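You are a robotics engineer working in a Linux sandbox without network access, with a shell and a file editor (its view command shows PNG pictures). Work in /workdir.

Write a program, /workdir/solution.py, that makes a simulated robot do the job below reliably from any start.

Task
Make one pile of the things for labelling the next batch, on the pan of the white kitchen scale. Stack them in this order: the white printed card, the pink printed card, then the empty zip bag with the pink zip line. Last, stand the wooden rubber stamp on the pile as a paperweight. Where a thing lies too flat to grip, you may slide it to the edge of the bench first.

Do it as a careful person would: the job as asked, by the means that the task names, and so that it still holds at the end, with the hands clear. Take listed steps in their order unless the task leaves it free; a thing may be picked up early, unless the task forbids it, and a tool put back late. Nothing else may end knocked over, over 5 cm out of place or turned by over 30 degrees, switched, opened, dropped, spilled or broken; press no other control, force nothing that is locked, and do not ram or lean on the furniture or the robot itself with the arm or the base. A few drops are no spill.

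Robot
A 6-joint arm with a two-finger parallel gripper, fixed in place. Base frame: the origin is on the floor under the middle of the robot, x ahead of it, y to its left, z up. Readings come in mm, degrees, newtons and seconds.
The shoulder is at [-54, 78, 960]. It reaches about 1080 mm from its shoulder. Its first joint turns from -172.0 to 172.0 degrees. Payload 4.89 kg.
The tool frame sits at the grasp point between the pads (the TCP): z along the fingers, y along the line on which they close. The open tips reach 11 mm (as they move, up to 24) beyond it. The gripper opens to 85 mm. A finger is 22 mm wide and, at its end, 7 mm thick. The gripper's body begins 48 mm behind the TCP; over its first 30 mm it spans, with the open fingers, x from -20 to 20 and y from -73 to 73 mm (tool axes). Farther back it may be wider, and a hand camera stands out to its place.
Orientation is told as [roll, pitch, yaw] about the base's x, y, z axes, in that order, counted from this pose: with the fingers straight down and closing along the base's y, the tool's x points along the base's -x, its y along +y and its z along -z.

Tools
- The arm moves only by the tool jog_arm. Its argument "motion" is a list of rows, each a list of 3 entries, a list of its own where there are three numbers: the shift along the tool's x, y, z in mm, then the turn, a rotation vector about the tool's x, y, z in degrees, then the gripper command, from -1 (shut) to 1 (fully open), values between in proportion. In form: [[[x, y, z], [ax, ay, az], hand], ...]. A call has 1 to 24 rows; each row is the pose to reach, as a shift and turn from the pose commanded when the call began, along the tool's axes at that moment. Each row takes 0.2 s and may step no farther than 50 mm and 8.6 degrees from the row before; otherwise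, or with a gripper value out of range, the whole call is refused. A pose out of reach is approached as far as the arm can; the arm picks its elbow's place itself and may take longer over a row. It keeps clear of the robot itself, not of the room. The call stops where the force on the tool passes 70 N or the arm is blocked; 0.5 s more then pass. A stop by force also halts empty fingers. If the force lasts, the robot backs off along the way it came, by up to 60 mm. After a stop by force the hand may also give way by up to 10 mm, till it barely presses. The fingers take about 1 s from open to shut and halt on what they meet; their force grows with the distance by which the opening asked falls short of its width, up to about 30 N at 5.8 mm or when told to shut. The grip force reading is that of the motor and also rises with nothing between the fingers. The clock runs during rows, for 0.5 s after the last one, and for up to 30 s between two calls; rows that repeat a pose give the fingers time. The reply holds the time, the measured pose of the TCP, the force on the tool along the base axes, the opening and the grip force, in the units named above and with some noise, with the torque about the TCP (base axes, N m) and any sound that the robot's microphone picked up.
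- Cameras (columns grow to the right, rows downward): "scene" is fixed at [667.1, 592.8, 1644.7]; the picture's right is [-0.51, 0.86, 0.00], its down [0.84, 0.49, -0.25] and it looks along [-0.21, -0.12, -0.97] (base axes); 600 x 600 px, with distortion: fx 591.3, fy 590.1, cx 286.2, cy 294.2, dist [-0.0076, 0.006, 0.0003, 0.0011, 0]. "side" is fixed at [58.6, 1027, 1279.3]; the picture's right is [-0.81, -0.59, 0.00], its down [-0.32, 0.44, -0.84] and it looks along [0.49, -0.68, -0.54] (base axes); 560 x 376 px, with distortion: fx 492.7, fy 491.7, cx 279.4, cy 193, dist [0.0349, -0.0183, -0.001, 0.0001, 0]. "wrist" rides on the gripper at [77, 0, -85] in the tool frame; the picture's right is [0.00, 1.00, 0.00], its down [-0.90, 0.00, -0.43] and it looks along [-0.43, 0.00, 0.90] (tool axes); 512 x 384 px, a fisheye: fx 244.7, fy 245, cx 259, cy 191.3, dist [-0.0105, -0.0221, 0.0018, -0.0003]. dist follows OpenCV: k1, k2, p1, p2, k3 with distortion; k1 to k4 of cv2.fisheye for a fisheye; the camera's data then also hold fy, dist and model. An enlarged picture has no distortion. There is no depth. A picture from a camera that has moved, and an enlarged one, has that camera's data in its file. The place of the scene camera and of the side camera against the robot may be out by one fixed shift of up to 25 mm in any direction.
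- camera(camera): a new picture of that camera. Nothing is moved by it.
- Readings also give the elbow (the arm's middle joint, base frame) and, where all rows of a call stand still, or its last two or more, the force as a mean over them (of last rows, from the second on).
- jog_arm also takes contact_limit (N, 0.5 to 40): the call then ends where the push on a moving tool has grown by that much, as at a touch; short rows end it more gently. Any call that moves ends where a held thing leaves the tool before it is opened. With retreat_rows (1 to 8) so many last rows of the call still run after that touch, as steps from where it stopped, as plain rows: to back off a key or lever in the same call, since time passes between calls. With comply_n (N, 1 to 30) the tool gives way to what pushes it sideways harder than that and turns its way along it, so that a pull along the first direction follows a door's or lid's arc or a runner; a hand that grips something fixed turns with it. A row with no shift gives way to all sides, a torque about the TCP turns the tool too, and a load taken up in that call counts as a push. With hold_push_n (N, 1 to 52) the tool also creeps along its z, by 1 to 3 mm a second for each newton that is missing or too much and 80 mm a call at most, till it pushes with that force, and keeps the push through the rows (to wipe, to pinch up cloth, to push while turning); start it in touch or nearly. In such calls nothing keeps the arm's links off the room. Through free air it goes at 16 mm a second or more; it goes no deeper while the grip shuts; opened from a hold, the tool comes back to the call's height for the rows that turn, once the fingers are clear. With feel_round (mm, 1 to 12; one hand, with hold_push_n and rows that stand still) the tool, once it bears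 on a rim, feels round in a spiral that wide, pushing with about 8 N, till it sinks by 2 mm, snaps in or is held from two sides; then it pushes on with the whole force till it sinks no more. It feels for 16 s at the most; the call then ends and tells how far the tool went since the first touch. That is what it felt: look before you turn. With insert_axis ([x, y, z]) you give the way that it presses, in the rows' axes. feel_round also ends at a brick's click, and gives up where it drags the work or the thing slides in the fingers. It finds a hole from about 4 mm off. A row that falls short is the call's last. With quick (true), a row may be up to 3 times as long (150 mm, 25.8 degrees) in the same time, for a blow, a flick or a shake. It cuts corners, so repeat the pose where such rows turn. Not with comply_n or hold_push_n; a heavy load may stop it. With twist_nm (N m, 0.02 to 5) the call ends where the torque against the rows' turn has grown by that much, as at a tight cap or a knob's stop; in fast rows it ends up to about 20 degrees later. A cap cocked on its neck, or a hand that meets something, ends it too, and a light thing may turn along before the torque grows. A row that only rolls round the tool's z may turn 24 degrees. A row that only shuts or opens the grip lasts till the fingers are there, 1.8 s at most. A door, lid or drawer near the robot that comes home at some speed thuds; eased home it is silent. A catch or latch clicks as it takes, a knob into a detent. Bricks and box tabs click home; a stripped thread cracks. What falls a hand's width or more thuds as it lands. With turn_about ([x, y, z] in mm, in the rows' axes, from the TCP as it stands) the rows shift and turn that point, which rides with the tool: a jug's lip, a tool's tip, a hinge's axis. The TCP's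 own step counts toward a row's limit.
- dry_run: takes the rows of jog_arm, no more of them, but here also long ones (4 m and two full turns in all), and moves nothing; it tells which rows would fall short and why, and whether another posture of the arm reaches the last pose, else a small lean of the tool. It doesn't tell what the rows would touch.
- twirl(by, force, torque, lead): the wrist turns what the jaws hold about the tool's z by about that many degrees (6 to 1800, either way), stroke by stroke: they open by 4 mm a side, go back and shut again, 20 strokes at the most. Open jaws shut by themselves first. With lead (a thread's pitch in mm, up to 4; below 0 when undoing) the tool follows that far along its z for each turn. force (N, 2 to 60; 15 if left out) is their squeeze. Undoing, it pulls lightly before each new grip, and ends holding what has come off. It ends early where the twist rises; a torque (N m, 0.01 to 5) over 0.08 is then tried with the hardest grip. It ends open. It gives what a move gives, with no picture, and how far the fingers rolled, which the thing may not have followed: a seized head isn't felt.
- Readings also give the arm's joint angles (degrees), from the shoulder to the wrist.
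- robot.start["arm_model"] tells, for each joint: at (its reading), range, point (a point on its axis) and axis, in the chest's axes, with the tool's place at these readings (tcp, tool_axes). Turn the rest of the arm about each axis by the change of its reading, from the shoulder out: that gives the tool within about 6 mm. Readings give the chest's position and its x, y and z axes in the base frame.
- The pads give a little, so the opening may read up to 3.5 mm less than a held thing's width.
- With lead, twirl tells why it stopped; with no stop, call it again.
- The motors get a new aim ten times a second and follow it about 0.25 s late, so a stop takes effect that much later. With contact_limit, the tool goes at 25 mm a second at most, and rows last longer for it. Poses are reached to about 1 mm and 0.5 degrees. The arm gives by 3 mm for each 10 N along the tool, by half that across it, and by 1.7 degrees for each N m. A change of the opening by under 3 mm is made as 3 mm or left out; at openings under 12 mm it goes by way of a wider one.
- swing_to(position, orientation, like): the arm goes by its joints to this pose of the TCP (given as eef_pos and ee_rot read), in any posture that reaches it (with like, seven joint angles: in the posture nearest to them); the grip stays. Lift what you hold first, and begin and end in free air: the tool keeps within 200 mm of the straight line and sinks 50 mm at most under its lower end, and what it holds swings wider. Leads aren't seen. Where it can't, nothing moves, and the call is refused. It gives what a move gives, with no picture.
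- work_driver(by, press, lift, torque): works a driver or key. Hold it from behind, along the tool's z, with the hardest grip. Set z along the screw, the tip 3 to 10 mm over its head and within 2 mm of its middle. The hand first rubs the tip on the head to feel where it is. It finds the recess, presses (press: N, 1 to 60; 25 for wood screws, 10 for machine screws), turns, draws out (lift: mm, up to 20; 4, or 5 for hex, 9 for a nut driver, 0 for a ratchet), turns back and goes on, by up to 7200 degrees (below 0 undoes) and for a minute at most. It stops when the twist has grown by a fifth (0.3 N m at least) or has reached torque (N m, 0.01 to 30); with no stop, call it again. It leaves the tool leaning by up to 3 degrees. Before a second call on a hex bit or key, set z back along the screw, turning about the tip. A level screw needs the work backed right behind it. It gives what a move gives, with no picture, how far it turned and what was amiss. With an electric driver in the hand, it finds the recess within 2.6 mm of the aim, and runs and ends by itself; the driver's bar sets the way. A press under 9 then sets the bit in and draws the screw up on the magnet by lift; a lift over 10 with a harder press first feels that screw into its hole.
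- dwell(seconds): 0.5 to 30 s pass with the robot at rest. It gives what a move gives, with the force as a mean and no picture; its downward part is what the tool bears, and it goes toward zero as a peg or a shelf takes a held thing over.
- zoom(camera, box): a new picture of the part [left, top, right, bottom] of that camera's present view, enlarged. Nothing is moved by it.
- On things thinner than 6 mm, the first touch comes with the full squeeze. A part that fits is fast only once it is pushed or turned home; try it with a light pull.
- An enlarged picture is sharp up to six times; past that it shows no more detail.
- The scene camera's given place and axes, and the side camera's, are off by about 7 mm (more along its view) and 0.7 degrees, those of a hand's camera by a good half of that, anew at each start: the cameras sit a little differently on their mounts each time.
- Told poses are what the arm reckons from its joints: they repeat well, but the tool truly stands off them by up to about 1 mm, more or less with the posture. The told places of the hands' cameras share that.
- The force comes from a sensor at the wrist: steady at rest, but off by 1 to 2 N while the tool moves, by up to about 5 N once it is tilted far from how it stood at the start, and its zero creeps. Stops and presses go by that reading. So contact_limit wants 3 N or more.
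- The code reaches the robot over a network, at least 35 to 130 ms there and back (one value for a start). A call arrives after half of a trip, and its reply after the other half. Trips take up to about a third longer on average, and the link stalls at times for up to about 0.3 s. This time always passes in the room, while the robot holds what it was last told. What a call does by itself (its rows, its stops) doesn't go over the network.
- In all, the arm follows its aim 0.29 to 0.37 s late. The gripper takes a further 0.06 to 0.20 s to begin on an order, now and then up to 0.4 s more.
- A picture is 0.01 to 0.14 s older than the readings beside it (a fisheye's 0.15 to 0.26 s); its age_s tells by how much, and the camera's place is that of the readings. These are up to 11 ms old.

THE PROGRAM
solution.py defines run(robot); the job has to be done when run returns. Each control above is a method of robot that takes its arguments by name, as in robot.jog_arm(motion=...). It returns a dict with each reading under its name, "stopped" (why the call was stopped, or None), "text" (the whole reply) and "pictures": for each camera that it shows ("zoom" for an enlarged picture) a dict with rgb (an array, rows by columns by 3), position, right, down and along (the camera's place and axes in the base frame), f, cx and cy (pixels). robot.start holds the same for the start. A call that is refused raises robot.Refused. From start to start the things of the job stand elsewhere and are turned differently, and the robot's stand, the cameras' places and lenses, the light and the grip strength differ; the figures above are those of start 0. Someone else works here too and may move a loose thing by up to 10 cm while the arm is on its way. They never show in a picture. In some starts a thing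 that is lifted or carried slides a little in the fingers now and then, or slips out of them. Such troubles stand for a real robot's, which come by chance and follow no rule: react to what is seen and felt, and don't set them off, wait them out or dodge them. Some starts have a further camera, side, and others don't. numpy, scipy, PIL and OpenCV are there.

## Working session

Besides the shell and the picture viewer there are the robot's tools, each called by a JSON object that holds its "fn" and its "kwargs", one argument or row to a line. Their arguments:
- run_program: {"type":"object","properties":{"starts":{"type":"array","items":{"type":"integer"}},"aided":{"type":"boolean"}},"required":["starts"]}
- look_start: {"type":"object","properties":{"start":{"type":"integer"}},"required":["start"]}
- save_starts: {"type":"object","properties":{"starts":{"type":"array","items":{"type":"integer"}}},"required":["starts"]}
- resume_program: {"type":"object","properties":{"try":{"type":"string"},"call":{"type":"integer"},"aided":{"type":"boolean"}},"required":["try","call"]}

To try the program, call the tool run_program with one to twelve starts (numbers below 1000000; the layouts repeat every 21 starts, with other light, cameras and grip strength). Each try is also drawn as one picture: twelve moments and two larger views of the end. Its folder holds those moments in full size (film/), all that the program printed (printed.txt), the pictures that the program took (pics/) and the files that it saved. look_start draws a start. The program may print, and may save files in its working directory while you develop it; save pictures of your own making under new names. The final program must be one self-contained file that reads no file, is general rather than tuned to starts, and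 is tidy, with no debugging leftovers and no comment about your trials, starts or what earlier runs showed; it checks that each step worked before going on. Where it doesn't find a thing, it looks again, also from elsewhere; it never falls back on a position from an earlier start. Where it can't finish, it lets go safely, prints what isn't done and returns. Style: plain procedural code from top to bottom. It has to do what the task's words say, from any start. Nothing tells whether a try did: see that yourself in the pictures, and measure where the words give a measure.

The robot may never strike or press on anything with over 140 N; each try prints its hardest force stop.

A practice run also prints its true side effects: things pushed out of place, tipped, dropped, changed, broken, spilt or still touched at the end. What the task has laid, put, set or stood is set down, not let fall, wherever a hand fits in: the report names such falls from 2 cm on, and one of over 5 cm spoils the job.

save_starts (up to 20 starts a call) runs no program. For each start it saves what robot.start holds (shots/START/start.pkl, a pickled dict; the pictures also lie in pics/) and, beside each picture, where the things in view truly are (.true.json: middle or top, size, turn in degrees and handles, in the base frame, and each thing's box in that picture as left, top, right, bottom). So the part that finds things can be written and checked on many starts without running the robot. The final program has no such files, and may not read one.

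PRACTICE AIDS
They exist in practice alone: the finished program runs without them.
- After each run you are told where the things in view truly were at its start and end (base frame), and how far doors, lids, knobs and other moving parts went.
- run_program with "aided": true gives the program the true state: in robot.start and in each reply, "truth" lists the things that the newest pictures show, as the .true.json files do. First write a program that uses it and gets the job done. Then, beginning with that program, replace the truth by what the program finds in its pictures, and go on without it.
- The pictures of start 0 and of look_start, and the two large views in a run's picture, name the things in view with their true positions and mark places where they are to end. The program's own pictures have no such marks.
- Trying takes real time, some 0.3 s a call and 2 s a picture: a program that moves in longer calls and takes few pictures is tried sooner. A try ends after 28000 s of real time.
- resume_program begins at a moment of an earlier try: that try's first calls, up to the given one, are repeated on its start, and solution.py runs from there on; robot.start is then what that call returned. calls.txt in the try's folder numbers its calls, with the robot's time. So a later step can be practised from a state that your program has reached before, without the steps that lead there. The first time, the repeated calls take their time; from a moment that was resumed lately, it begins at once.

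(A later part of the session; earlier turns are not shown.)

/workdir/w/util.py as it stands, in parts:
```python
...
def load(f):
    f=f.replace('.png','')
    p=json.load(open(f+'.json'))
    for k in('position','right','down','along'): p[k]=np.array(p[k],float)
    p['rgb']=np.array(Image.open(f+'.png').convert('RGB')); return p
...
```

{"fn": "run_program", "kwargs": {
  "starts": [3,4,5,6,7,8,9,10,11,12,13,14],
  "aided": true
}}

```text
start 3: the program ran to its end; ended at 131 s after 90 calls; force stops 0; side effects: none; picture: runs/012_start3/film.png
truly, at the start (base frame, mm): spare white card middle [490.0, 610.0, 722.0], its own corners [[429.0, 568.0, 720.0], [556.0, 577.0, 720.0], [551.0, 652.0, 720.0], [424.0, 643.0, 720.0]], 100% lying open; kitchen scale pan top [773.0, 445.0, 738.0], turned -90.0 degrees; batch card middle [490.0, 510.0, 722.0], its own corners [[427.0, 472.0, 720.0], [553.0, 472.0, 720.0], [553.0, 548.0, 720.0], [427.0, 548.0, 720.0]], 100% lying open; large zip bag middle [508.0, 730.0, 721.0], its own corners [[574.0, 690.0, 721.0], [571.0, 775.0, 721.0], [446.0, 770.0, 720.0], [449.0, 685.0, 720.0]], 100% lying open; rubber stamp middle [471.0, 101.0, 759.0], turned 129.0 degrees; kitchen scale tare button middle [669.0, 390.0, 739.0], slid to -0.0 (shut 0.0, open 2.0); spoon middle [755.0, 570.0, 729.0], turned 178.0 degrees; kitchen scale middle [755.0, 445.0, 729.0], turned -90.0 degrees
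truly, at the end (base frame, mm): spare white card middle [778.0, 446.0, 739.0], its own corners [[715.0, 407.0, 739.0], [842.0, 408.0, 738.0], [842.0, 484.0, 738.0], [715.0, 483.0, 738.0]], 100% lying open; kitchen scale pan top [773.0, 445.0, 738.0], turned -90.0 degrees; batch card middle [772.0, 445.0, 739.0], its own corners [[709.0, 407.0, 739.0], [836.0, 407.0, 739.0], [836.0, 483.0, 739.0], [709.0, 483.0, 739.0]], 100% lying open; large zip bag middle [767.0, 445.0, 740.0], its own corners [[830.0, 400.0, 740.0], [833.0, 485.0, 741.0], [708.0, 489.0, 739.0], [705.0, 404.0, 740.0]], 100% lying open; rubber stamp middle [774.0, 445.0, 779.0], turned 131.0 degrees; kitchen scale middle [755.0, 445.0, 729.0], turned -90.0 degrees; kitchen scale tare button middle [669.0, 390.0, 739.0], slid to -0.0 (shut 0.0, open 2.0); spoon middle [755.0, 570.0, 729.0], turned 178.0 degrees; mixed cracker bag middle [750.0, 182.0, 887.0], turned -167.0 degrees; mixed cracker bag middle [729.0, 174.0, 827.0], turned -142.0 degrees; mixed cracker bag middle [821.0, 169.0, 890.0], turned 145.0 degrees; small yellow bowl middle [965.0, 425.0, 744.0], turned 0.0 degrees; mixed cracker bag middle [794.0, 170.0, 820.0], turned 154.0 degrees; mixed cracker bag middle [724.0, 137.0, 914.0], turned -171.0 degrees; mixed cracker bag middle [682.0, 138.0, 908.0], turned -110.0 degrees; mixed cracker bag middle [786.0, 141.0, 891.0], turned 18.0 degrees
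truly, parts that move: kitchen scale tare button slides from 0 (shut) to 2 (open) mm: -0 at the start, -0 to -0 on the way, -0 at the end; sealer timer dial turns from -120 (shut) to 120 (open) degrees: -85.7 at the start, -85.7 to -85.7 on the way, -85.7 at the end; sealer arm turns from -22 (shut) to 0 (open) degrees: -22 at the start, -22 to -22 on the way, -22 at the end

start 4: the program ran to its end; ended at 126 s after 90 calls; force stops 0; side effects: none; picture: runs/012_start4/film.png
truly, at the start (base frame, mm): spare white card middle [440.0, 610.0, 722.0], its own corners [[379.0, 568.0, 720.0], [506.0, 577.0, 720.0], [501.0, 652.0, 720.0], [374.0, 643.0, 720.0]], 100% lying open; kitchen scale pan top [723.0, 445.0, 738.0], turned -90.0 degrees; batch card middle [440.0, 510.0, 722.0], its own corners [[377.0, 472.0, 720.0], [503.0, 472.0, 720.0], [503.0, 548.0, 720.0], [377.0, 548.0, 720.0]], 100% lying open; large zip bag middle [458.0, 730.0, 721.0], its own corners [[524.0, 690.0, 721.0], [521.0, 775.0, 721.0], [396.0, 770.0, 720.0], [399.0, 685.0, 720.0]], 100% lying open; rubber stamp middle [407.0, 330.0, 759.0], turned 118.0 degrees; mixed cracker bag middle [632.0, 138.0, 908.0], turned -110.0 degrees; mixed cracker bag middle [624.0, 131.0, 851.0], turned -123.0 degrees; mixed cracker bag middle [613.0, 71.0, 886.0], turned -76.0 degrees; mixed cracker bag middle [674.0, 137.0, 914.0], turned -171.0 degrees; mixed cracker bag middle [642.0, 107.0, 860.0], turned -78.0 degrees; mixed cracker bag middle [670.0, 79.0, 908.0], turned -90.0 degrees; mixed cracker bag middle [700.0, 182.0, 887.0], turned -167.0 degrees; mixed cracker bag middle [679.0, 84.0, 889.0], turned 152.0 degrees; mixed cracker bag middle [679.0, 174.0,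 827.0], turned -142.0 degrees; mixed cracker bag middle [672.0, 47.0, 918.0], turned 154.0 degrees; mixed cracker bag middle [647.0, 153.0, 770.0], turned -136.0 degrees
truly, at the end (base frame, mm): spare white card middle [726.0, 445.0, 739.0], its own corners [[663.0, 406.0, 739.0], [790.0, 407.0, 738.0], [789.0, 483.0, 738.0], [662.0, 482.0, 738.0]], 100% lying open; kitchen scale pan top [723.0, 445.0, 738.0], turned -90.0 degrees; batch card middle [721.0, 446.0, 739.0], its own corners [[658.0, 408.0, 739.0], [785.0, 408.0, 739.0], [784.0, 484.0, 739.0], [657.0, 484.0, 739.0]], 100% lying open; large zip bag middle [718.0, 445.0, 740.0], its own corners [[783.0, 404.0, 740.0], [782.0, 489.0, 741.0], [657.0, 487.0, 740.0], [659.0, 402.0, 740.0]], 100% lying open; rubber stamp middle [723.0, 445.0, 779.0], turned 118.0 degrees; kitchen scale middle [705.0, 445.0, 729.0], turned -90.0 degrees; kitchen scale tare button middle [619.0, 390.0, 739.0], slid to -0.0 (shut 0.0, open 2.0); spoon middle [705.0, 570.0, 729.0], turned 178.0 degrees; mixed cracker bag middle [700.0, 182.0, 887.0], turned -167.0 degrees; mixed cracker bag middle [679.0, 174.0, 827.0], turned -142.0 degrees; mixed cracker bag middle [771.0, 169.0, 890.0], turned 145.0 degrees; small yellow bowl middle [915.0, 425.0, 744.0], turned 0.0 degrees; mixed cracker bag middle [744.0, 170.0, 820.0], turned 154.0 degrees; mixed cracker bag middle [674.0, 137.0, 914.0], turned -171.0 degrees; mixed cracker bag middle [632.0, 138.0, 908.0], turned -110.0 degrees; mixed cracker bag middle [736.0, 141.0, 891.0], turned 18.0 degrees
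truly, parts that move: kitchen scale tare button slides from 0 (shut) to 2 (open) mm: -0 at the start, -0 to -0 on the way, -0 at the end; sealer timer dial turns from -120 (shut) to 120 (open) degrees: -85.7 at the start, -85.7 to -85.7 on the way, -85.7 at the end; sealer arm turns from -22 (shut) to 0 (open) degrees: -22 at the start, -22 to -22 on the way, -22 at the end

start 5: the program ran to its end; ended at 127 s after 90 calls; force stops 0; side effects: none; picture: runs/012_start5/film.png
truly, at the start (base frame, mm): spare white card middle [490.0, 560.0, 722.0], its own corners [[429.0, 518.0, 720.0], [556.0, 527.0, 720.0], [551.0, 602.0, 720.0], [424.0, 593.0, 720.0]], 100% lying open; kitchen scale pan top [773.0, 395.0, 738.0], turned -90.0 degrees; batch card middle [490.0, 460.0, 722.0], its own corners [[427.0, 422.0, 720.0], [553.0, 422.0, 720.0], [553.0, 498.0, 720.0], [427.0, 498.0, 720.0]], 100% lying open; large zip bag middle [508.0, 680.0, 721.0], its own corners [[574.0, 640.0, 721.0], [571.0, 725.0, 721.0], [446.0, 720.0, 720.0], [449.0, 635.0, 720.0]], 100% lying open; rubber stamp middle [495.0, 220.0, 759.0], turned -40.0 degrees
truly, at the end (base frame, mm): spare white card middle [780.0, 395.0, 739.0], its own corners [[716.0, 357.0, 739.0], [843.0, 356.0, 738.0], [844.0, 432.0, 738.0], [717.0, 433.0, 738.0]], 100% lying open; kitchen scale pan top [773.0, 395.0, 738.0], turned -90.0 degrees; batch card middle [772.0, 395.0, 739.0], its own corners [[709.0, 357.0, 739.0], [835.0, 357.0, 739.0], [836.0, 433.0, 739.0], [709.0, 433.0, 739.0]], 100% lying open; large zip bag middle [766.0, 395.0, 740.0], its own corners [[829.0, 351.0, 740.0], [831.0, 436.0, 740.0], [707.0, 439.0, 739.0], [705.0, 354.0, 740.0]], 100%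 lying open; rubber stamp middle [774.0, 395.0, 779.0], turned -40.0 degrees; kitchen scale middle [755.0, 395.0, 729.0], turned -90.0 degrees; kitchen scale tare button middle [669.0, 340.0, 739.0], slid to -0.0 (shut 0.0, open 2.0); spoon middle [755.0, 520.0, 729.0], turned 178.0 degrees; mixed cracker bag middle [750.0, 132.0, 887.0], turned -167.0 degrees; mixed cracker bag middle [729.0, 124.0, 827.0], turned -142.0 degrees; mixed cracker bag middle [821.0, 119.0, 890.0], turned 145.0 degrees; small yellow bowl middle [965.0, 375.0, 744.0], turned 0.0 degrees; mixed cracker bag middle [794.0, 120.0, 820.0], turned 154.0 degrees; mixed cracker bag middle [724.0, 87.0, 914.0], turned -171.0 degrees; mixed cracker bag middle [682.0, 88.0, 908.0], turned -110.0 degrees; mixed cracker bag middle [786.0, 91.0, 891.0], turned 18.0 degrees
truly, parts that move: kitchen scale tare button slides from 0 (shut) to 2 (open) mm: -0 at the start, -0 to -0 on the way, -0 at the end; sealer timer dial turns from -120 (shut) to 120 (open) degrees: -85.7 at the start, -85.7 to -85.7 on the way, -85.7 at the end; sealer arm turns from -22 (shut) to 0 (open) degrees: -22 at the start, -22 to -22 on the way, -22 at the end

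start 6: the program ran to its end; ended at 124 s after 90 calls; force stops 0; side effects: none; picture: runs/012_start6/film.png
truly, at the start (base frame, mm): spare white card middle [440.0, 610.0, 722.0], its own corners [[379.0, 568.0, 720.0], [506.0, 577.0, 720.0], [501.0, 652.0, 720.0], [374.0, 643.0, 720.0]], 100% lying open; kitchen scale pan top [723.0, 445.0, 738.0], turned -90.0 degrees; batch card middle [440.0, 510.0, 722.0], its own corners [[377.0, 472.0, 720.0], [503.0, 472.0, 720.0], [503.0, 548.0, 720.0], [377.0, 548.0, 720.0]], 100% lying open; large zip bag middle [458.0, 730.0, 721.0], its own corners [[524.0, 690.0, 721.0], [521.0, 775.0, 721.0], [396.0, 770.0, 720.0], [399.0, 685.0, 720.0]], 100% lying open; rubber stamp middle [384.0, 262.0, 759.0], turned -38.0 degrees; kitchen scale tare button middle [619.0, 390.0, 739.0], slid to -0.0 (shut 0.0, open 2.0); spoon middle [705.0, 570.0, 729.0], turned 178.0 degrees; kitchen scale middle [705.0, 445.0, 729.0], turned -90.0 degrees; mixed cracker bag middle [632.0, 138.0, 908.0], turned -110.0 degrees; mixed cracker bag middle [700.0, 182.0, 887.0], turned -167.0 degrees; mixed cracker bag middle [624.0, 131.0, 851.0], turned -123.0 degrees; mixed cracker bag middle [674.0, 137.0, 914.0], turned -171.0 degrees; sealer timer dial middle [623.0, 795.0, 743.0], turned to -85.7 degrees (shut -120.0, open 120.0)
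truly, at the end (base frame, mm): spare white card middle [728.0, 445.0, 739.0], its own corners [[664.0, 407.0, 739.0], [791.0, 407.0, 738.0], [791.0, 483.0, 738.0], [664.0, 483.0, 738.0]], 100% lying open; kitchen scale pan top [723.0, 445.0, 738.0], turned -90.0 degrees; batch card middle [721.0, 444.0, 739.0], its own corners [[657.0, 406.0, 739.0], [784.0, 406.0, 739.0], [784.0, 482.0, 739.0], [657.0, 482.0, 739.0]], 100% lying open; large zip bag middle [719.0, 444.0, 740.0], its own corners [[782.0, 400.0, 740.0], [784.0, 485.0, 741.0], [659.0, 487.0, 739.0], [658.0, 403.0, 740.0]], 100% lying open; rubber stamp middle [722.0, 444.0, 779.0], turned -43.0 degrees; kitchen scale middle [705.0, 445.0, 729.0], turned -90.0 degrees; kitchen scale tare button middle [619.0, 390.0, 739.0], slid to -0.0 (shut 0.0, open 2.0); spoon middle [705.0, 570.0, 729.0], turned 178.0 degrees; mixed cracker bag middle [700.0, 182.0, 887.0], turned -167.0 degrees; mixed cracker bag middle [679.0, 174.0, 827.0], turned -142.0 degrees; mixed cracker bag middle [771.0, 169.0, 890.0], turned 145.0 degrees; small yellow bowl middle [915.0, 425.0, 744.0], turned 0.0 degrees; mixed cracker bag middle [674.0, 137.0, 914.0], turned -171.0 degrees; mixed cracker bag middle [744.0, 170.0, 820.0], turned 154.0 degrees; mixed cracker bag middle [632.0, 138.0, 908.0], turned -110.0 degrees; mixed cracker bag middle [736.0, 141.0, 891.0], turned 18.0 degrees
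truly, parts that move: kitchen scale tare button slides from 0 (shut) to 2 (open) mm: -0 at the start, -0 to -0 on the way, -0 at the end; sealer timer dial turns from -120 (shut) to 120 (open) degrees: -85.7 at the start, -85.7 to -85.7 on the way, -85.7 at the end; sealer arm turns from -22 (shut) to 0 (open) degrees: -22 at the start, -22 to -22 on the way, -22 at the end

start 7: the program ran to its end; ended at 124 s after 90 calls; force stops 0; side effects: none; picture: runs/012_start7/film.png
truly, at the start (base frame, mm): spare white card middle [540.0, 560.0, 722.0], its own corners [[479.0, 518.0, 720.0], [606.0, 527.0, 720.0], [601.0, 602.0, 720.0], [474.0, 593.0, 720.0]], 100% lying open; kitchen scale pan top [823.0, 395.0, 738.0], turned -90.0 degrees; batch card middle [540.0, 460.0, 722.0], its own corners [[477.0, 422.0, 720.0], [603.0, 422.0, 720.0], [603.0, 498.0, 720.0], [477.0, 498.0, 720.0]], 100% lying open; large zip bag middle [558.0, 680.0, 721.0], its own corners [[624.0, 640.0, 721.0], [621.0, 725.0, 721.0], [496.0, 720.0, 720.0], [499.0, 635.0, 720.0]], 100% lying open; rubber stamp middle [668.0, 264.0, 759.0], turned -131.0 degrees
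truly, at the end (base frame, mm): spare white card middle [834.0, 395.0, 739.0], its own corners [[771.0, 357.0, 738.0], [898.0, 358.0, 738.0], [897.0, 434.0, 738.0], [770.0, 433.0, 738.0]], 100% lying open; kitchen scale pan top [823.0, 395.0, 738.0], turned -90.0 degrees; batch card middle [823.0, 395.0, 739.0], its own corners [[759.0, 358.0, 739.0], [886.0, 356.0, 739.0], [887.0, 432.0, 739.0], [760.0, 434.0, 739.0]], 100% lying open; large zip bag middle [817.0, 396.0, 740.0], its own corners [[882.0, 354.0, 740.0], [881.0, 439.0, 740.0], [756.0, 437.0, 739.0], [757.0, 353.0, 740.0]], 100% lying open; rubber stamp middle [825.0, 394.0, 779.0], turned -130.0 degrees; kitchen scale middle [805.0, 395.0, 729.0], turned -90.0 degrees; kitchen scale tare button middle [719.0, 340.0, 739.0], slid to -0.0 (shut 0.0, open 2.0); spoon middle [805.0, 520.0, 729.0], turned 178.0 degrees; mixed cracker bag middle [800.0, 132.0, 887.0], turned -167.0 degrees; mixed cracker bag middle [779.0, 124.0, 827.0], turned -142.0 degrees; mixed cracker bag middle [871.0, 119.0, 890.0], turned 145.0 degrees; small yellow bowl middle [1015.0, 375.0, 744.0], turned 0.0 degrees; mixed cracker bag middle [844.0, 120.0, 820.0], turned 154.0 degrees; mixed cracker bag middle [774.0, 87.0, 914.0], turned -171.0 degrees; mixed cracker bag middle [732.0, 88.0, 908.0], turned -110.0 degrees; mixed cracker bag middle [836.0, 91.0, 891.0], turned 18.0 degrees
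truly, parts that move: kitchen scale tare button slides from 0 (shut) to 2 (open) mm: -0 at the start, -0 to -0 on the way, -0 at the end; sealer timer dial turns from -120 (shut) to 120 (open) degrees: -85.7 at the start, -85.7 to -85.7 on the way, -85.7 at the end; sealer arm turns from -22 (shut) to 0 (open) degrees: -22 at the start, -22 to -22 on the way, -22 at the end

start 8: the program ran to its end; ended at 131 s after 90 calls; force stops 0; side effects: none; picture: runs/012_start8/film.png
truly, at the start (base frame, mm): spare white card middle [440.0, 560.0, 722.0], its own corners [[379.0, 518.0, 720.0], [506.0, 527.0, 720.0], [501.0, 602.0, 720.0], [374.0, 593.0, 720.0]], 100% lying open; kitchen scale pan top [723.0, 395.0, 738.0], turned -90.0 degrees; batch card middle [440.0, 460.0, 722.0], its own corners [[377.0, 422.0, 720.0], [503.0, 422.0, 720.0], [503.0, 498.0, 720.0], [377.0, 498.0, 720.0]], 100% lying open; large zip bag middle [458.0, 680.0, 721.0], its own corners [[524.0, 640.0, 721.0], [521.0, 725.0, 721.0], [396.0, 720.0, 720.0], [399.0, 635.0, 720.0]], 100% lying open; rubber stamp middle [490.0, 212.0, 759.0], turned 175.0 degrees; mixed cracker bag middle [659.0, -40.0, 873.0], turned -40.0 degrees; mixed cracker bag middle [613.0, 21.0, 886.0], turned -76.0 degrees; mixed cracker bag middle [672.0, -3.0, 918.0], turned 154.0 degrees; mixed cracker bag middle [723.0, -51.0, 900.0], turned 60.0 degrees; mixed cracker bag middle [670.0, 29.0, 908.0], turned -90.0 degrees; mixed cracker bag middle [624.0, 8.0, 821.0], turned -83.0 degrees; mixed cracker bag middle [674.0, -44.0, 823.0], turned -24.0 degrees; mixed cracker bag middle [642.0, 57.0, 860.0], turned -78.0 degrees; mixed cracker bag middle [679.0, 34.0, 889.0], turned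 152.0 degrees; mixed cracker bag middle [721.0, 8.0, 907.0], turned 4.0 degrees; mixed cracker bag middle [743.0, -58.0, 860.0], turned -162.0 degrees
truly, at the end (base frame, mm): spare white card middle [730.0, 396.0, 739.0], its own corners [[667.0, 358.0, 738.0], [794.0, 359.0, 738.0], [793.0, 434.0, 738.0], [666.0, 433.0, 738.0]], 100% lying open; kitchen scale pan top [723.0, 395.0, 738.0], turned -90.0 degrees; batch card middle [722.0, 396.0, 739.0], its own corners [[658.0, 358.0, 739.0], [785.0, 357.0, 739.0], [785.0, 433.0, 739.0], [658.0, 434.0, 739.0]], 100% lying open; large zip bag middle [717.0, 395.0, 740.0], its own corners [[781.0, 352.0, 740.0], [782.0, 437.0, 740.0], [658.0, 438.0, 739.0], [656.0, 353.0, 740.0]], 100% lying open; rubber stamp middle [724.0, 395.0, 779.0], turned 175.0 degrees; kitchen scale middle [705.0, 395.0, 729.0], turned -90.0 degrees; kitchen scale tare button middle [619.0, 340.0, 739.0], slid to -0.0 (shut 0.0, open 2.0); spoon middle [705.0, 520.0, 729.0], turned 178.0 degrees; mixed cracker bag middle [700.0, 132.0, 887.0], turned -167.0 degrees; mixed cracker bag middle [679.0, 124.0, 827.0], turned -142.0 degrees; mixed cracker bag middle [771.0, 119.0, 890.0], turned 145.0 degrees; small yellow bowl middle [915.0, 375.0, 744.0], turned 0.0 degrees; mixed cracker bag middle [744.0, 120.0, 820.0], turned 154.0 degrees; mixed cracker bag middle [674.0, 87.0, 914.0], turned -171.0 degrees; mixed cracker bag middle [632.0, 88.0, 908.0], turned -110.0 degrees; mixed cracker bag middle [736.0, 91.0, 891.0], turned 18.0 degrees
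truly, parts that move: kitchen scale tare button slides from 0 (shut) to 2 (open) mm: -0 at the start, -0 to -0 on the way, -0 at the end; sealer timer dial turns from -120 (shut) to 120 (open) degrees: -85.7 at the start, -85.7 to -85.7 on the way, -85.7 at the end; sealer arm turns from -22 (shut) to 0 (open) degrees: -22 at the start, -22 to -22 on the way, -22 at the end

start 9: the program ran to its end; ended at 132 s after 90 calls; force stops 0; side effects: none; picture: runs/012_start9/film.png
truly, at the start (base frame, mm): spare white card middle [540.0, 560.0, 722.0], its own corners [[479.0, 518.0, 720.0], [606.0, 527.0, 720.0], [601.0, 602.0, 720.0], [474.0, 593.0, 720.0]], 100% lying open; kitchen scale pan top [823.0, 395.0, 738.0], turned -90.0 degrees; batch card middle [540.0, 460.0, 722.0], its own corners [[477.0, 422.0, 720.0], [603.0, 422.0, 720.0], [603.0, 498.0, 720.0], [477.0, 498.0, 720.0]], 100% lying open; large zip bag middle [558.0, 680.0, 721.0], its own corners [[624.0, 640.0, 721.0], [621.0, 725.0, 721.0], [496.0, 720.0, 720.0], [499.0, 635.0, 720.0]], 100% lying open; rubber stamp middle [568.0, 196.0, 759.0], turned 21.0 degrees; kitchen scale tare button middle [719.0, 340.0, 739.0], slid to -0.0 (shut 0.0, open 2.0); mixed cracker bag middle [732.0, 88.0, 908.0], turned -110.0 degrees; mixed cracker bag middle [724.0, 81.0, 851.0], turned -123.0 degrees; mixed cracker bag middle [800.0, 132.0, 887.0], turned -167.0 degrees; mixed cracker bag middle [774.0, 87.0, 914.0], turned -171.0 degrees; mixed cracker bag middle [779.0, 124.0, 827.0], turned -142.0 degrees; mixed cracker bag middle [742.0, 57.0, 860.0], turned -78.0 degrees; mixed cracker bag middle [713.0, 21.0, 886.0], turned -76.0 degrees; kitchen scale middle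 [805.0, 395.0, 729.0], turned -90.0 degrees; mixed cracker bag middle [747.0, 103.0, 770.0], turned -136.0 degrees; mixed cracker bag middle [770.0, 29.0, 908.0], turned -90.0 degrees
truly, at the end (base frame, mm): spare white card middle [827.0, 396.0, 739.0], its own corners [[763.0, 358.0, 738.0], [890.0, 358.0, 738.0], [890.0, 434.0, 738.0], [763.0, 434.0, 738.0]], 100% lying open; kitchen scale pan top [823.0, 395.0, 738.0], turned -90.0 degrees; batch card middle [820.0, 395.0, 739.0], its own corners [[757.0, 357.0, 739.0], [884.0, 357.0, 739.0], [884.0, 433.0, 739.0], [757.0, 433.0, 739.0]], 100% lying open; large zip bag middle [819.0, 395.0, 740.0], its own corners [[884.0, 354.0, 740.0], [883.0, 439.0, 740.0], [759.0, 437.0, 740.0], [759.0, 352.0, 740.0]], 100% lying open; rubber stamp middle [823.0, 396.0, 779.0], turned 23.0 degrees; kitchen scale middle [805.0, 395.0, 729.0], turned -90.0 degrees; kitchen scale tare button middle [719.0, 340.0, 739.0], slid to -0.0 (shut 0.0, open 2.0); spoon middle [805.0, 520.0, 729.0], turned 178.0 degrees; mixed cracker bag middle [800.0, 132.0, 887.0], turned -167.0 degrees; mixed cracker bag middle [779.0, 124.0, 827.0], turned -142.0 degrees; mixed cracker bag middle [871.0, 119.0, 890.0], turned 145.0 degrees; small yellow bowl middle [1015.0, 375.0, 744.0], turned 0.0 degrees; mixed cracker bag middle [844.0, 120.0, 820.0], turned 154.0 degrees; mixed cracker bag middle [774.0, 87.0, 914.0], turned -171.0 degrees; mixed cracker bag middle [732.0, 88.0, 908.0], turned -110.0 degrees; mixed cracker bag middle [836.0, 91.0, 891.0], turned 18.0 degrees
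truly, parts that move: kitchen scale tare button slides from 0 (shut) to 2 (open) mm: -0 at the start, -0 to -0 on the way, -0 at the end; sealer timer dial turns from -120 (shut) to 120 (open) degrees: -85.7 at the start, -85.7 to -85.7 on the way, -85.7 at the end; sealer arm turns from -22 (shut) to 0 (open) degrees: -22 at the start, -22 to -22 on the way, -22 at the end

start 10: the program ran to its end; ended at 132 s after 90 calls; force stops 0; side effects: none; picture: runs/012_start10/film.png
truly, at the start (base frame, mm): spare white card middle [490.0, 610.0, 722.0], its own corners [[429.0, 568.0, 720.0], [556.0, 577.0, 720.0], [551.0, 652.0, 720.0], [424.0, 643.0, 720.0]], 100% lying open; kitchen scale pan top [773.0, 445.0, 738.0], turned -90.0 degrees; batch card middle [490.0, 510.0, 722.0], its own corners [[427.0, 472.0, 720.0], [553.0, 472.0, 720.0], [553.0, 548.0, 720.0], [427.0, 548.0, 720.0]], 100% lying open; large zip bag middle [508.0, 730.0, 721.0], its own corners [[574.0, 690.0, 721.0], [571.0, 775.0, 721.0], [446.0, 770.0, 720.0], [449.0, 685.0, 720.0]], 100% lying open; rubber stamp middle [566.0, 133.0, 759.0], turned -55.0 degrees
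truly, at the end (base frame, mm): spare white card middle [780.0, 445.0, 739.0], its own corners [[717.0, 407.0, 739.0], [844.0, 407.0, 738.0], [844.0, 483.0, 738.0], [717.0, 483.0, 738.0]], 100% lying open; kitchen scale pan top [773.0, 445.0, 738.0], turned -90.0 degrees; batch card middle [773.0, 445.0, 739.0], its own corners [[709.0, 407.0, 739.0], [836.0, 406.0, 739.0], [837.0, 482.0, 739.0], [710.0, 483.0, 739.0]], 100% lying open; large zip bag middle [767.0, 445.0, 740.0], its own corners [[831.0, 401.0, 740.0], [833.0, 486.0, 740.0], [708.0, 489.0, 739.0], [706.0, 404.0, 740.0]], 100% lying open; rubber stamp middle [774.0, 445.0, 779.0], turned -61.0 degrees; kitchen scale middle [755.0, 445.0, 729.0], turned -90.0 degrees; kitchen scale tare button middle [669.0, 390.0, 739.0], slid to -0.0 (shut 0.0, open 2.0); spoon middle [755.0, 570.0, 729.0], turned 178.0 degrees; mixed cracker bag middle [750.0, 182.0, 887.0], turned -167.0 degrees; mixed cracker bag middle [729.0, 174.0, 827.0], turned -142.0 degrees; mixed cracker bag middle [821.0, 169.0, 890.0], turned 145.0 degrees; small yellow bowl middle [965.0, 425.0, 744.0], turned 0.0 degrees; mixed cracker bag middle [794.0, 170.0, 820.0], turned 154.0 degrees; mixed cracker bag middle [724.0, 137.0, 914.0], turned -171.0 degrees; mixed cracker bag middle [682.0, 138.0, 908.0], turned -110.0 degrees; mixed cracker bag middle [786.0, 141.0, 891.0], turned 18.0 degrees
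truly, parts that move: kitchen scale tare button slides from 0 (shut) to 2 (open) mm: -0 at the start, -0 to -0 on the way, -0 at the end; sealer timer dial turns from -120 (shut) to 120 (open) degrees: -85.7 at the start, -85.7 to -85.7 on the way, -85.7 at the end; sealer arm turns from -22 (shut) to 0 (open) degrees: -22 at the start, -22 to -22 on the way, -22 at the end

start 11: the program ran to its end; ended at 127 s after 90 calls; force stops 0; side effects: none; picture: runs/012_start11/film.png
truly, at the start (base frame, mm): spare white card middle [490.0, 660.0, 722.0], its own corners [[429.0, 618.0, 720.0], [556.0, 627.0, 720.0], [551.0, 702.0, 720.0], [424.0, 693.0, 720.0]], 100% lying open; kitchen scale pan top [773.0, 495.0, 738.0], turned -90.0 degrees; batch card middle [490.0, 560.0, 722.0], its own corners [[427.0, 522.0, 720.0], [553.0, 522.0, 720.0], [553.0, 598.0, 720.0], [427.0, 598.0, 720.0]], 100% lying open; large zip bag middle [508.0, 780.0, 721.0], its own corners [[574.0, 740.0, 721.0], [571.0, 825.0, 721.0], [446.0, 820.0, 720.0], [449.0, 735.0, 720.0]], 100% lying open; rubber stamp middle [497.0, 106.0, 759.0], turned 114.0 degrees; mixed cracker bag middle [682.0, 188.0, 908.0], turned -110.0 degrees; mixed cracker bag middle [674.0, 181.0, 851.0], turned -123.0 degrees; mixed cracker bag middle [663.0, 121.0, 886.0], turned -76.0 degrees; mixed cracker bag middle [692.0, 157.0, 860.0], turned -78.0 degrees; mixed cracker bag middle [724.0, 187.0, 914.0], turned -171.0 degrees; mixed cracker bag middle [750.0, 232.0, 887.0], turned -167.0 degrees; mixed cracker bag middle [729.0, 224.0, 827.0], turned -142.0 degrees; mixed cracker bag middle [720.0, 129.0, 908.0], turned -90.0 degrees; mixed cracker bag middle [697.0, 203.0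, 770.0], turned -136.0 degrees; mixed cracker bag middle [671.0, 148.0, 770.0], turned -97.0 degrees; mixed cracker bag middle [674.0, 108.0, 821.0], turned -83.0 degrees
truly, at the end (base frame, mm): spare white card middle [782.0, 494.0, 739.0], its own corners [[718.0, 457.0, 739.0], [845.0, 455.0, 738.0], [846.0, 531.0, 738.0], [719.0, 533.0, 738.0]], 100% lying open; kitchen scale pan top [773.0, 495.0, 738.0], turned -90.0 degrees; batch card middle [770.0, 495.0, 739.0], its own corners [[707.0, 457.0, 739.0], [833.0, 456.0, 739.0], [834.0, 532.0, 739.0], [707.0, 533.0, 738.0]], 100% lying open; large zip bag middle [770.0, 495.0, 740.0], its own corners [[833.0, 451.0, 740.0], [835.0, 536.0, 740.0], [711.0, 538.0, 739.0], [709.0, 454.0, 739.0]], 100% lying open; rubber stamp middle [775.0, 495.0, 779.0], turned 112.0 degrees; kitchen scale middle [755.0, 495.0, 729.0], turned -90.0 degrees; kitchen scale tare button middle [669.0, 440.0, 739.0], slid to -0.0 (shut 0.0, open 2.0); spoon middle [755.0, 620.0, 729.0], turned 178.0 degrees; mixed cracker bag middle [750.0, 232.0, 887.0], turned -167.0 degrees; mixed cracker bag middle [729.0, 224.0, 827.0], turned -142.0 degrees; mixed cracker bag middle [821.0, 219.0, 890.0], turned 145.0 degrees; small yellow bowl middle [965.0, 475.0, 744.0], turned 0.0 degrees; mixed cracker bag middle [794.0, 220.0, 820.0], turned 154.0 degrees; mixed cracker bag middle [724.0, 187.0, 914.0], turned -171.0 degrees; mixed cracker bag middle [682.0, 188.0, 908.0], turned -110.0 degrees; mixed cracker bag middle [786.0, 191.0, 891.0], turned 18.0 degrees
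truly, parts that move: kitchen scale tare button slides from 0 (shut) to 2 (open) mm: -0 at the start, -0 to -0 on the way, -0 at the end; sealer timer dial turns from -120 (shut) to 120 (open) degrees: -85.7 at the start, -85.7 to -85.7 on the way, -85.7 at the end; sealer arm turns from -22 (shut) to 0 (open) degrees: -22 at the start, -22 to -22 on the way, -22 at the end

start 12: the program ran to its end; ended at 131 s after 90 calls; force stops 0; side effects: none; picture: runs/012_start12/film.png
truly, at the start (base frame, mm): spare white card middle [490.0, 660.0, 722.0], its own corners [[429.0, 618.0, 720.0], [556.0, 627.0, 720.0], [551.0, 702.0, 720.0], [424.0, 693.0, 720.0]], 100% lying open; kitchen scale pan top [773.0, 495.0, 738.0], turned -90.0 degrees; batch card middle [490.0, 560.0, 722.0], its own corners [[427.0, 522.0, 720.0], [553.0, 522.0, 720.0], [553.0, 598.0, 720.0], [427.0, 598.0, 720.0]], 100% lying open; large zip bag middle [508.0, 780.0, 721.0], its own corners [[574.0, 740.0, 721.0], [571.0, 825.0, 721.0], [446.0, 820.0, 720.0], [449.0, 735.0, 720.0]], 100% lying open; rubber stamp middle [502.0, 173.0, 759.0], turned -80.0 degrees; mixed cracker bag middle [663.0, 121.0, 886.0], turned -76.0 degrees; mixed cracker bag middle [682.0, 188.0, 908.0], turned -110.0 degrees; mixed cracker bag middle [720.0, 129.0, 908.0], turned -90.0 degrees; mixed cracker bag middle [722.0, 97.0, 918.0], turned 154.0 degrees; mixed cracker bag middle [674.0, 181.0, 851.0], turned -123.0 degrees; mixed cracker bag middle [692.0, 157.0, 860.0], turned -78.0 degrees; mixed cracker bag middle [724.0, 187.0, 914.0], turned -171.0 degrees; mixed cracker bag middle [729.0, 134.0, 889.0], turned 152.0 degrees; mixed cracker bag middle [709.0, 60.0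, 873.0], turned -40.0 degrees; mixed cracker bag middle [674.0, 108.0, 821.0], turned -83.0 degrees; mixed cracker bag middle [771.0, 108.0, 907.0], turned 4.0 degrees
truly, at the end (base frame, mm): spare white card middle [779.0, 496.0, 739.0], its own corners [[716.0, 457.0, 738.0], [843.0, 458.0, 738.0], [842.0, 534.0, 738.0], [715.0, 533.0, 738.0]], 100% lying open; kitchen scale pan top [773.0, 495.0, 738.0], turned -90.0 degrees; batch card middle [771.0, 495.0, 739.0], its own corners [[707.0, 458.0, 739.0], [834.0, 456.0, 739.0], [835.0, 532.0, 739.0], [708.0, 534.0, 739.0]], 100% lying open; large zip bag middle [766.0, 495.0, 740.0], its own corners [[830.0, 453.0, 740.0], [830.0, 538.0, 740.0], [706.0, 537.0, 739.0], [705.0, 453.0, 740.0]], 100% lying open; rubber stamp middle [774.0, 495.0, 779.0], turned -80.0 degrees; kitchen scale middle [755.0, 495.0, 729.0], turned -90.0 degrees; kitchen scale tare button middle [669.0, 440.0, 739.0], slid to -0.0 (shut 0.0, open 2.0); spoon middle [755.0, 620.0, 729.0], turned 178.0 degrees; mixed cracker bag middle [750.0, 232.0, 887.0], turned -167.0 degrees; mixed cracker bag middle [729.0, 224.0, 827.0], turned -142.0 degrees; mixed cracker bag middle [821.0, 219.0, 890.0], turned 145.0 degrees; small yellow bowl middle [965.0, 475.0, 744.0], turned 0.0 degrees; mixed cracker bag middle [724.0, 187.0, 914.0], turned -171.0 degrees; mixed cracker bag middle [794.0, 220.0, 820.0], turned 154.0 degrees; mixed cracker bag middle [682.0, 188.0, 908.0], turned -110.0 degrees; mixed cracker bag middle [786.0, 191.0, 891.0], turned 18.0 degrees
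truly, parts that move: kitchen scale tare button slides from 0 (shut) to 2 (open) mm: -0 at the start, -0 to -0 on the way, -0 at the end; sealer timer dial turns from -120 (shut) to 120 (open) degrees: -85.7 at the start, -85.7 to -85.7 on the way, -85.7 at the end; sealer arm turns from -22 (shut) to 0 (open) degrees: -22 at the start, -22 to -22 on the way, -22 at the end

start 13: the program ran to its end; ended at 134 s after 91 calls; force stops 0; side effects: none; picture: runs/012_start13/film.png
truly, at the start (base frame, mm): spare white card middle [540.0, 610.0, 722.0], its own corners [[479.0, 568.0, 720.0], [606.0, 577.0, 720.0], [601.0, 652.0, 720.0], [474.0, 643.0, 720.0]], 100% lying open; kitchen scale pan top [823.0, 445.0, 738.0], turned -90.0 degrees; batch card middle [540.0, 510.0, 722.0], its own corners [[477.0, 472.0, 720.0], [603.0, 472.0, 720.0], [603.0, 548.0, 720.0], [477.0, 548.0, 720.0]], 100% lying open; large zip bag middle [558.0, 730.0, 721.0], its own corners [[624.0, 690.0, 721.0], [621.0, 775.0, 721.0], [496.0, 770.0, 720.0], [499.0, 685.0, 720.0]], 100% lying open; rubber stamp middle [481.0, 31.0, 759.0], turned -53.0 degrees
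truly, at the end (base frame, mm): spare white card middle [829.0, 447.0, 739.0], its own corners [[766.0, 409.0, 739.0], [893.0, 409.0, 738.0], [893.0, 485.0, 738.0], [766.0, 485.0, 738.0]], 100% lying open; kitchen scale pan top [823.0, 445.0, 738.0], turned -90.0 degrees; batch card middle [823.0, 445.0, 739.0], its own corners [[758.0, 409.0, 739.0], [885.0, 406.0, 739.0], [887.0, 482.0, 739.0], [760.0, 485.0, 739.0]], 100% lying open; large zip bag middle [817.0, 445.0, 740.0], its own corners [[881.0, 402.0, 740.0], [881.0, 487.0, 741.0], [757.0, 487.0, 739.0], [757.0, 402.0, 740.0]], 100% lying open; rubber stamp middle [823.0, 445.0, 779.0], turned -49.0 degrees; kitchen scale middle [805.0, 445.0, 729.0], turned -90.0 degrees; kitchen scale tare button middle [719.0, 390.0, 739.0], slid to -0.0 (shut 0.0, open 2.0); spoon middle [805.0, 570.0, 729.0], turned 178.0 degrees; mixed cracker bag middle [800.0, 182.0, 887.0], turned -167.0 degrees; mixed cracker bag middle [779.0, 174.0, 827.0], turned -142.0 degrees; mixed cracker bag middle [871.0, 169.0, 890.0], turned 145.0 degrees; small yellow bowl middle [1015.0, 425.0, 744.0], turned 0.0 degrees; mixed cracker bag middle [844.0, 170.0, 820.0], turned 154.0 degrees; mixed cracker bag middle [774.0, 137.0, 914.0], turned -171.0 degrees; mixed cracker bag middle [732.0, 138.0, 908.0], turned -110.0 degrees; mixed cracker bag middle [836.0, 141.0, 891.0], turned 18.0 degrees
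truly, parts that move: kitchen scale tare button slides from 0 (shut) to 2 (open) mm: -0 at the start, -0 to -0 on the way, -0 at the end; sealer timer dial turns from -120 (shut) to 120 (open) degrees: -85.7 at the start, -85.7 to -85.7 on the way, -85.7 at the end; sealer arm turns from -22 (shut) to 0 (open) degrees: -22 at the start, -22 to -22 on the way, -22 at the end

start 14: the program ran to its end; ended at 128 s after 90 calls; force stops 0; side effects: none; picture: runs/012_start14/film.png
truly, at the start (base frame, mm): spare white card middle [440.0, 560.0, 722.0], its own corners [[379.0, 518.0, 720.0], [506.0, 527.0, 720.0], [501.0, 602.0, 720.0], [374.0, 593.0, 720.0]], 100% lying open; kitchen scale pan top [723.0, 395.0, 738.0], turned -90.0 degrees; batch card middle [440.0, 460.0, 722.0], its own corners [[377.0, 422.0, 720.0], [503.0, 422.0, 720.0], [503.0, 498.0, 720.0], [377.0, 498.0, 720.0]], 100% lying open; large zip bag middle [458.0, 680.0, 721.0], its own corners [[524.0, 640.0, 721.0], [521.0, 725.0, 721.0], [396.0, 720.0, 720.0], [399.0, 635.0, 720.0]], 100% lying open; rubber stamp middle [510.0, 221.0, 759.0], turned 136.0 degrees; kitchen scale tare button middle [619.0, 340.0, 739.0], slid to -0.0 (shut 0.0, open 2.0); spoon middle [705.0, 520.0, 729.0], turned 178.0 degrees; kitchen scale middle [705.0, 395.0, 729.0], turned -90.0 degrees; sealer timer dial middle [623.0, 745.0, 743.0], turned to -85.7 degrees (shut -120.0, open 120.0); sealer arm middle [769.0, 745.0, 853.0], turned to -22.0 degrees (shut -22.0, open 0.0)
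truly, at the end (base frame, mm): spare white card middle [730.0, 394.0, 739.0], its own corners [[667.0, 357.0, 739.0], [794.0, 356.0, 738.0], [794.0, 432.0, 738.0], [667.0, 433.0, 738.0]], 100% lying open; kitchen scale pan top [723.0, 395.0, 738.0], turned -90.0 degrees; batch card middle [720.0, 395.0, 739.0], its own corners [[656.0, 358.0, 739.0], [783.0, 356.0, 739.0], [784.0, 432.0, 739.0], [657.0, 434.0, 738.0]], 100% lying open; large zip bag middle [718.0, 395.0, 740.0], its own corners [[782.0, 352.0, 740.0], [783.0, 437.0, 741.0], [658.0, 437.0, 739.0], [658.0, 352.0, 740.0]], 100% lying open; rubber stamp middle [724.0, 396.0, 779.0], turned 138.0 degrees; kitchen scale middle [705.0, 395.0, 729.0], turned -90.0 degrees; kitchen scale tare button middle [619.0, 340.0, 739.0], slid to -0.0 (shut 0.0, open 2.0); spoon middle [705.0, 520.0, 729.0], turned 178.0 degrees; mixed cracker bag middle [700.0, 132.0, 887.0], turned -167.0 degrees; mixed cracker bag middle [679.0, 124.0, 827.0], turned -142.0 degrees; mixed cracker bag middle [771.0, 119.0, 890.0], turned 145.0 degrees; small yellow bowl middle [915.0, 375.0, 744.0], turned 0.0 degrees; mixed cracker bag middle [674.0, 87.0, 914.0], turned -171.0 degrees; mixed cracker bag middle [744.0, 120.0, 820.0], turned 154.0 degrees; mixed cracker bag middle [632.0, 88.0, 908.0], turned -110.0 degrees; mixed cracker bag middle [736.0, 91.0, 891.0], turned 18.0 degrees
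truly, parts that move: kitchen scale tare button slides from 0 (shut) to 2 (open) mm: -0 at the start, -0 to -0 on the way, -0 at the end; sealer timer dial turns from -120 (shut) to 120 (open) degrees: -85.7 at the start, -85.7 to -85.7 on the way, -85.7 at the end; sealer arm turns from -22 (shut) to 0 (open) degrees: -22 at the start, -22 to -22 on the way, -22 at the end
```

```bash
cd /workdir; for i in 3 4 5 6 7 8 9 10 11 12 13 14; do echo "== $i: $(grep -E '^(depth|LAID|overhang|STOOD)' runs/012_start$i/log.txt | awk '{ if($1=="depth") printf "d%.0f ",$2; else if($1=="overhang") printf "| o%.0f ",$2; else if ($1=="LAID") {match($0,/\[[^]]*\] yaw [-0-9.]*/); printf "%s ",substr($0,RSTART,RLENGTH)} }') stars $(grep -c '\*' runs/012_start$i/log.txt) grip $(grep '^shut' runs/012_start$i/log.txt | sed 's/.* o //; s/ miss.*//' | tr '\n' ',') maxmiss $(grep -v -E '^(touch|set|up)' runs/012_start$i/log.txt | grep -o 'miss [0-9.]*' | sort -k2 -n | tail -1)"; done; grep -h '\*' runs/012_start*/log.txt | awk '{print $2,$3}' | sort | uniq -c
cat > w/dview.py <<'EOF'
import sys,pickle,glob,numpy as np
from PIL import Image, ImageDraw
out,n,w=sys.argv[1],int(sys.argv[2]),int(sys.argv[3]); fs=sys.argv[4:]
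ims=[Image.fromarray(np.asarray(pickle.load(open(f,'rb'))['rgb']).astype(np.uint8)) for f in fs]
ims=[i.resize((w,int(i.height*w/i.width))) for i in ims]
rows=[ims[i:i+n] for i in range(0,len(ims),n)]
M=Image.new('RGB',(w*n,sum(max(i.height for i in r) for r in rows))); y=k=0
for r in rows:
    for j,i in enumerate(r):
        M.paste(i,(j*w,y)); ImageDraw.Draw(M).text((j*w+3,y+3),fs[k].replace('runs/','').replace('.pkl',''),fill=(255,0,0)); k+=1
    y+=max(i.height for i in r)
M.save(out)
EOF
python3 w/dview.py w/m.png 5 400 runs/011_start1/d{02,04,05,06,07,08,09,10,11,13,24,25,26,27,28,29,30,31,32,33,34,35,36,37,39}_*.pkl
```

```text
== 3: | o36 d35 [3. 1.] yaw 0.0 | o36 d35 [0. 0.] yaw 0.5 | o28 d22 [-6.  0.] yaw -1.8  stars 14 grip 1.6 42.3,1.6 41.6,1.6 41.8,31.2 41.6, maxmiss miss 2.2
== 4: | o34 d34 [3. 0.] yaw 0.5 | o36 d36 [-2.  1.] yaw 0.0 | o30 d26 [-5.  0.] yaw 0.9  stars 14 grip 1.5 22.0,1.5 27.4,1.5 27.8,30.9 27.6, maxmiss miss 2.0
== 5: | o36 d34 [6. 0.] yaw -0.5 | o36 d35 [-1.  0.] yaw 0.0 | o28 d25 [-7.  0.] yaw -1.4  stars 14 grip 1.8 14.5,1.8 34.3,1.8 39.4,31.1 40.0, maxmiss miss 2.1
== 6: | o36 d35 [4. 0.] yaw -0.9 | o36 d36 [-2. -1.] yaw 0.0 | o28 d22 [-4. -1.] yaw -0.9  stars 14 grip 1.6 26.7,1.6 27.0,1.6 27.0,31.2 26.6, maxmiss miss 2.2
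== 7: | o36 d35 [6. 1.] yaw 0.9 | o36 d36 [0. 0.] yaw -0.9 | o28 d23 [-6.  1.] yaw 0.9  stars 15 grip 1.5 43.8,1.5 44.0,1.5 43.7,30.8 43.6, maxmiss miss 2.3
== 8: | o34 d34 [6. 1.] yaw 0.5 | o36 d35 [-1.  1.] yaw -0.5 | o28 d22 [-6.  0.] yaw -0.5  stars 14 grip 1.5 28.5,1.5 21.3,1.5 28.1,30.8 27.7, maxmiss miss 2.0
== 9: | o36 d35 [2. 1.] yaw -0.5 | o36 d35 [-3.  0.] yaw 0.0 | o28 d22 [-4.  0.] yaw 0.9  stars 14 grip 1.5 19.6,1.5 19.7,1.5 19.9,31.2 19.9, maxmiss miss 2.5
== 10: | o36 d34 [5. 0.] yaw 0.0 | o36 d35 [0. 0.] yaw -0.5 | o28 d23 [-6.  0.] yaw -1.4  stars 14 grip 1.6 43.8,1.6 44.0,1.6 43.4,31.4 43.7, maxmiss miss 2.5
== 11: | o34 d33 [ 7. -1.] yaw -1.4 | o36 d36 [-3.  0.] yaw -0.5 | o28 d24 [-3.  0.] yaw -1.4  stars 14 grip 1.6 38.2,1.6 38.0,1.6 38.2,30.8 37.8, maxmiss miss 1.6
== 12: | o34 d33 [5. 1.] yaw 0.5 | o36 d35 [-2.  0.] yaw -0.9 | o28 d24 [-7.  0.] yaw 0.5  stars 14 grip 1.8 27.8,1.8 28.8,1.8 29.0,30.8 28.5, maxmiss miss 2.9
== 13: | o34 d33 [4. 1.] yaw 0.5 | o36 d34 [0. 0.] yaw -1.4 | o26 d23 [-6.  0.] yaw 0.0  stars 15 grip 1.5 34.8,1.5 34.3,1.5 34.5,31.2 34.7, maxmiss miss 1.9
== 14: | o34 d34 [6. 0.] yaw -0.5 | o38 d37 [-3.  0.] yaw -0.9 | o30 d25 [-5.  0.] yaw 0.0  stars 14 grip 1.6 35.0,1.6 43.2,1.6 42.8,30.8 30.6, maxmiss miss 2.6
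     48 batch card
     48 large zip
     24 rubber stamp
     50 spare white
```

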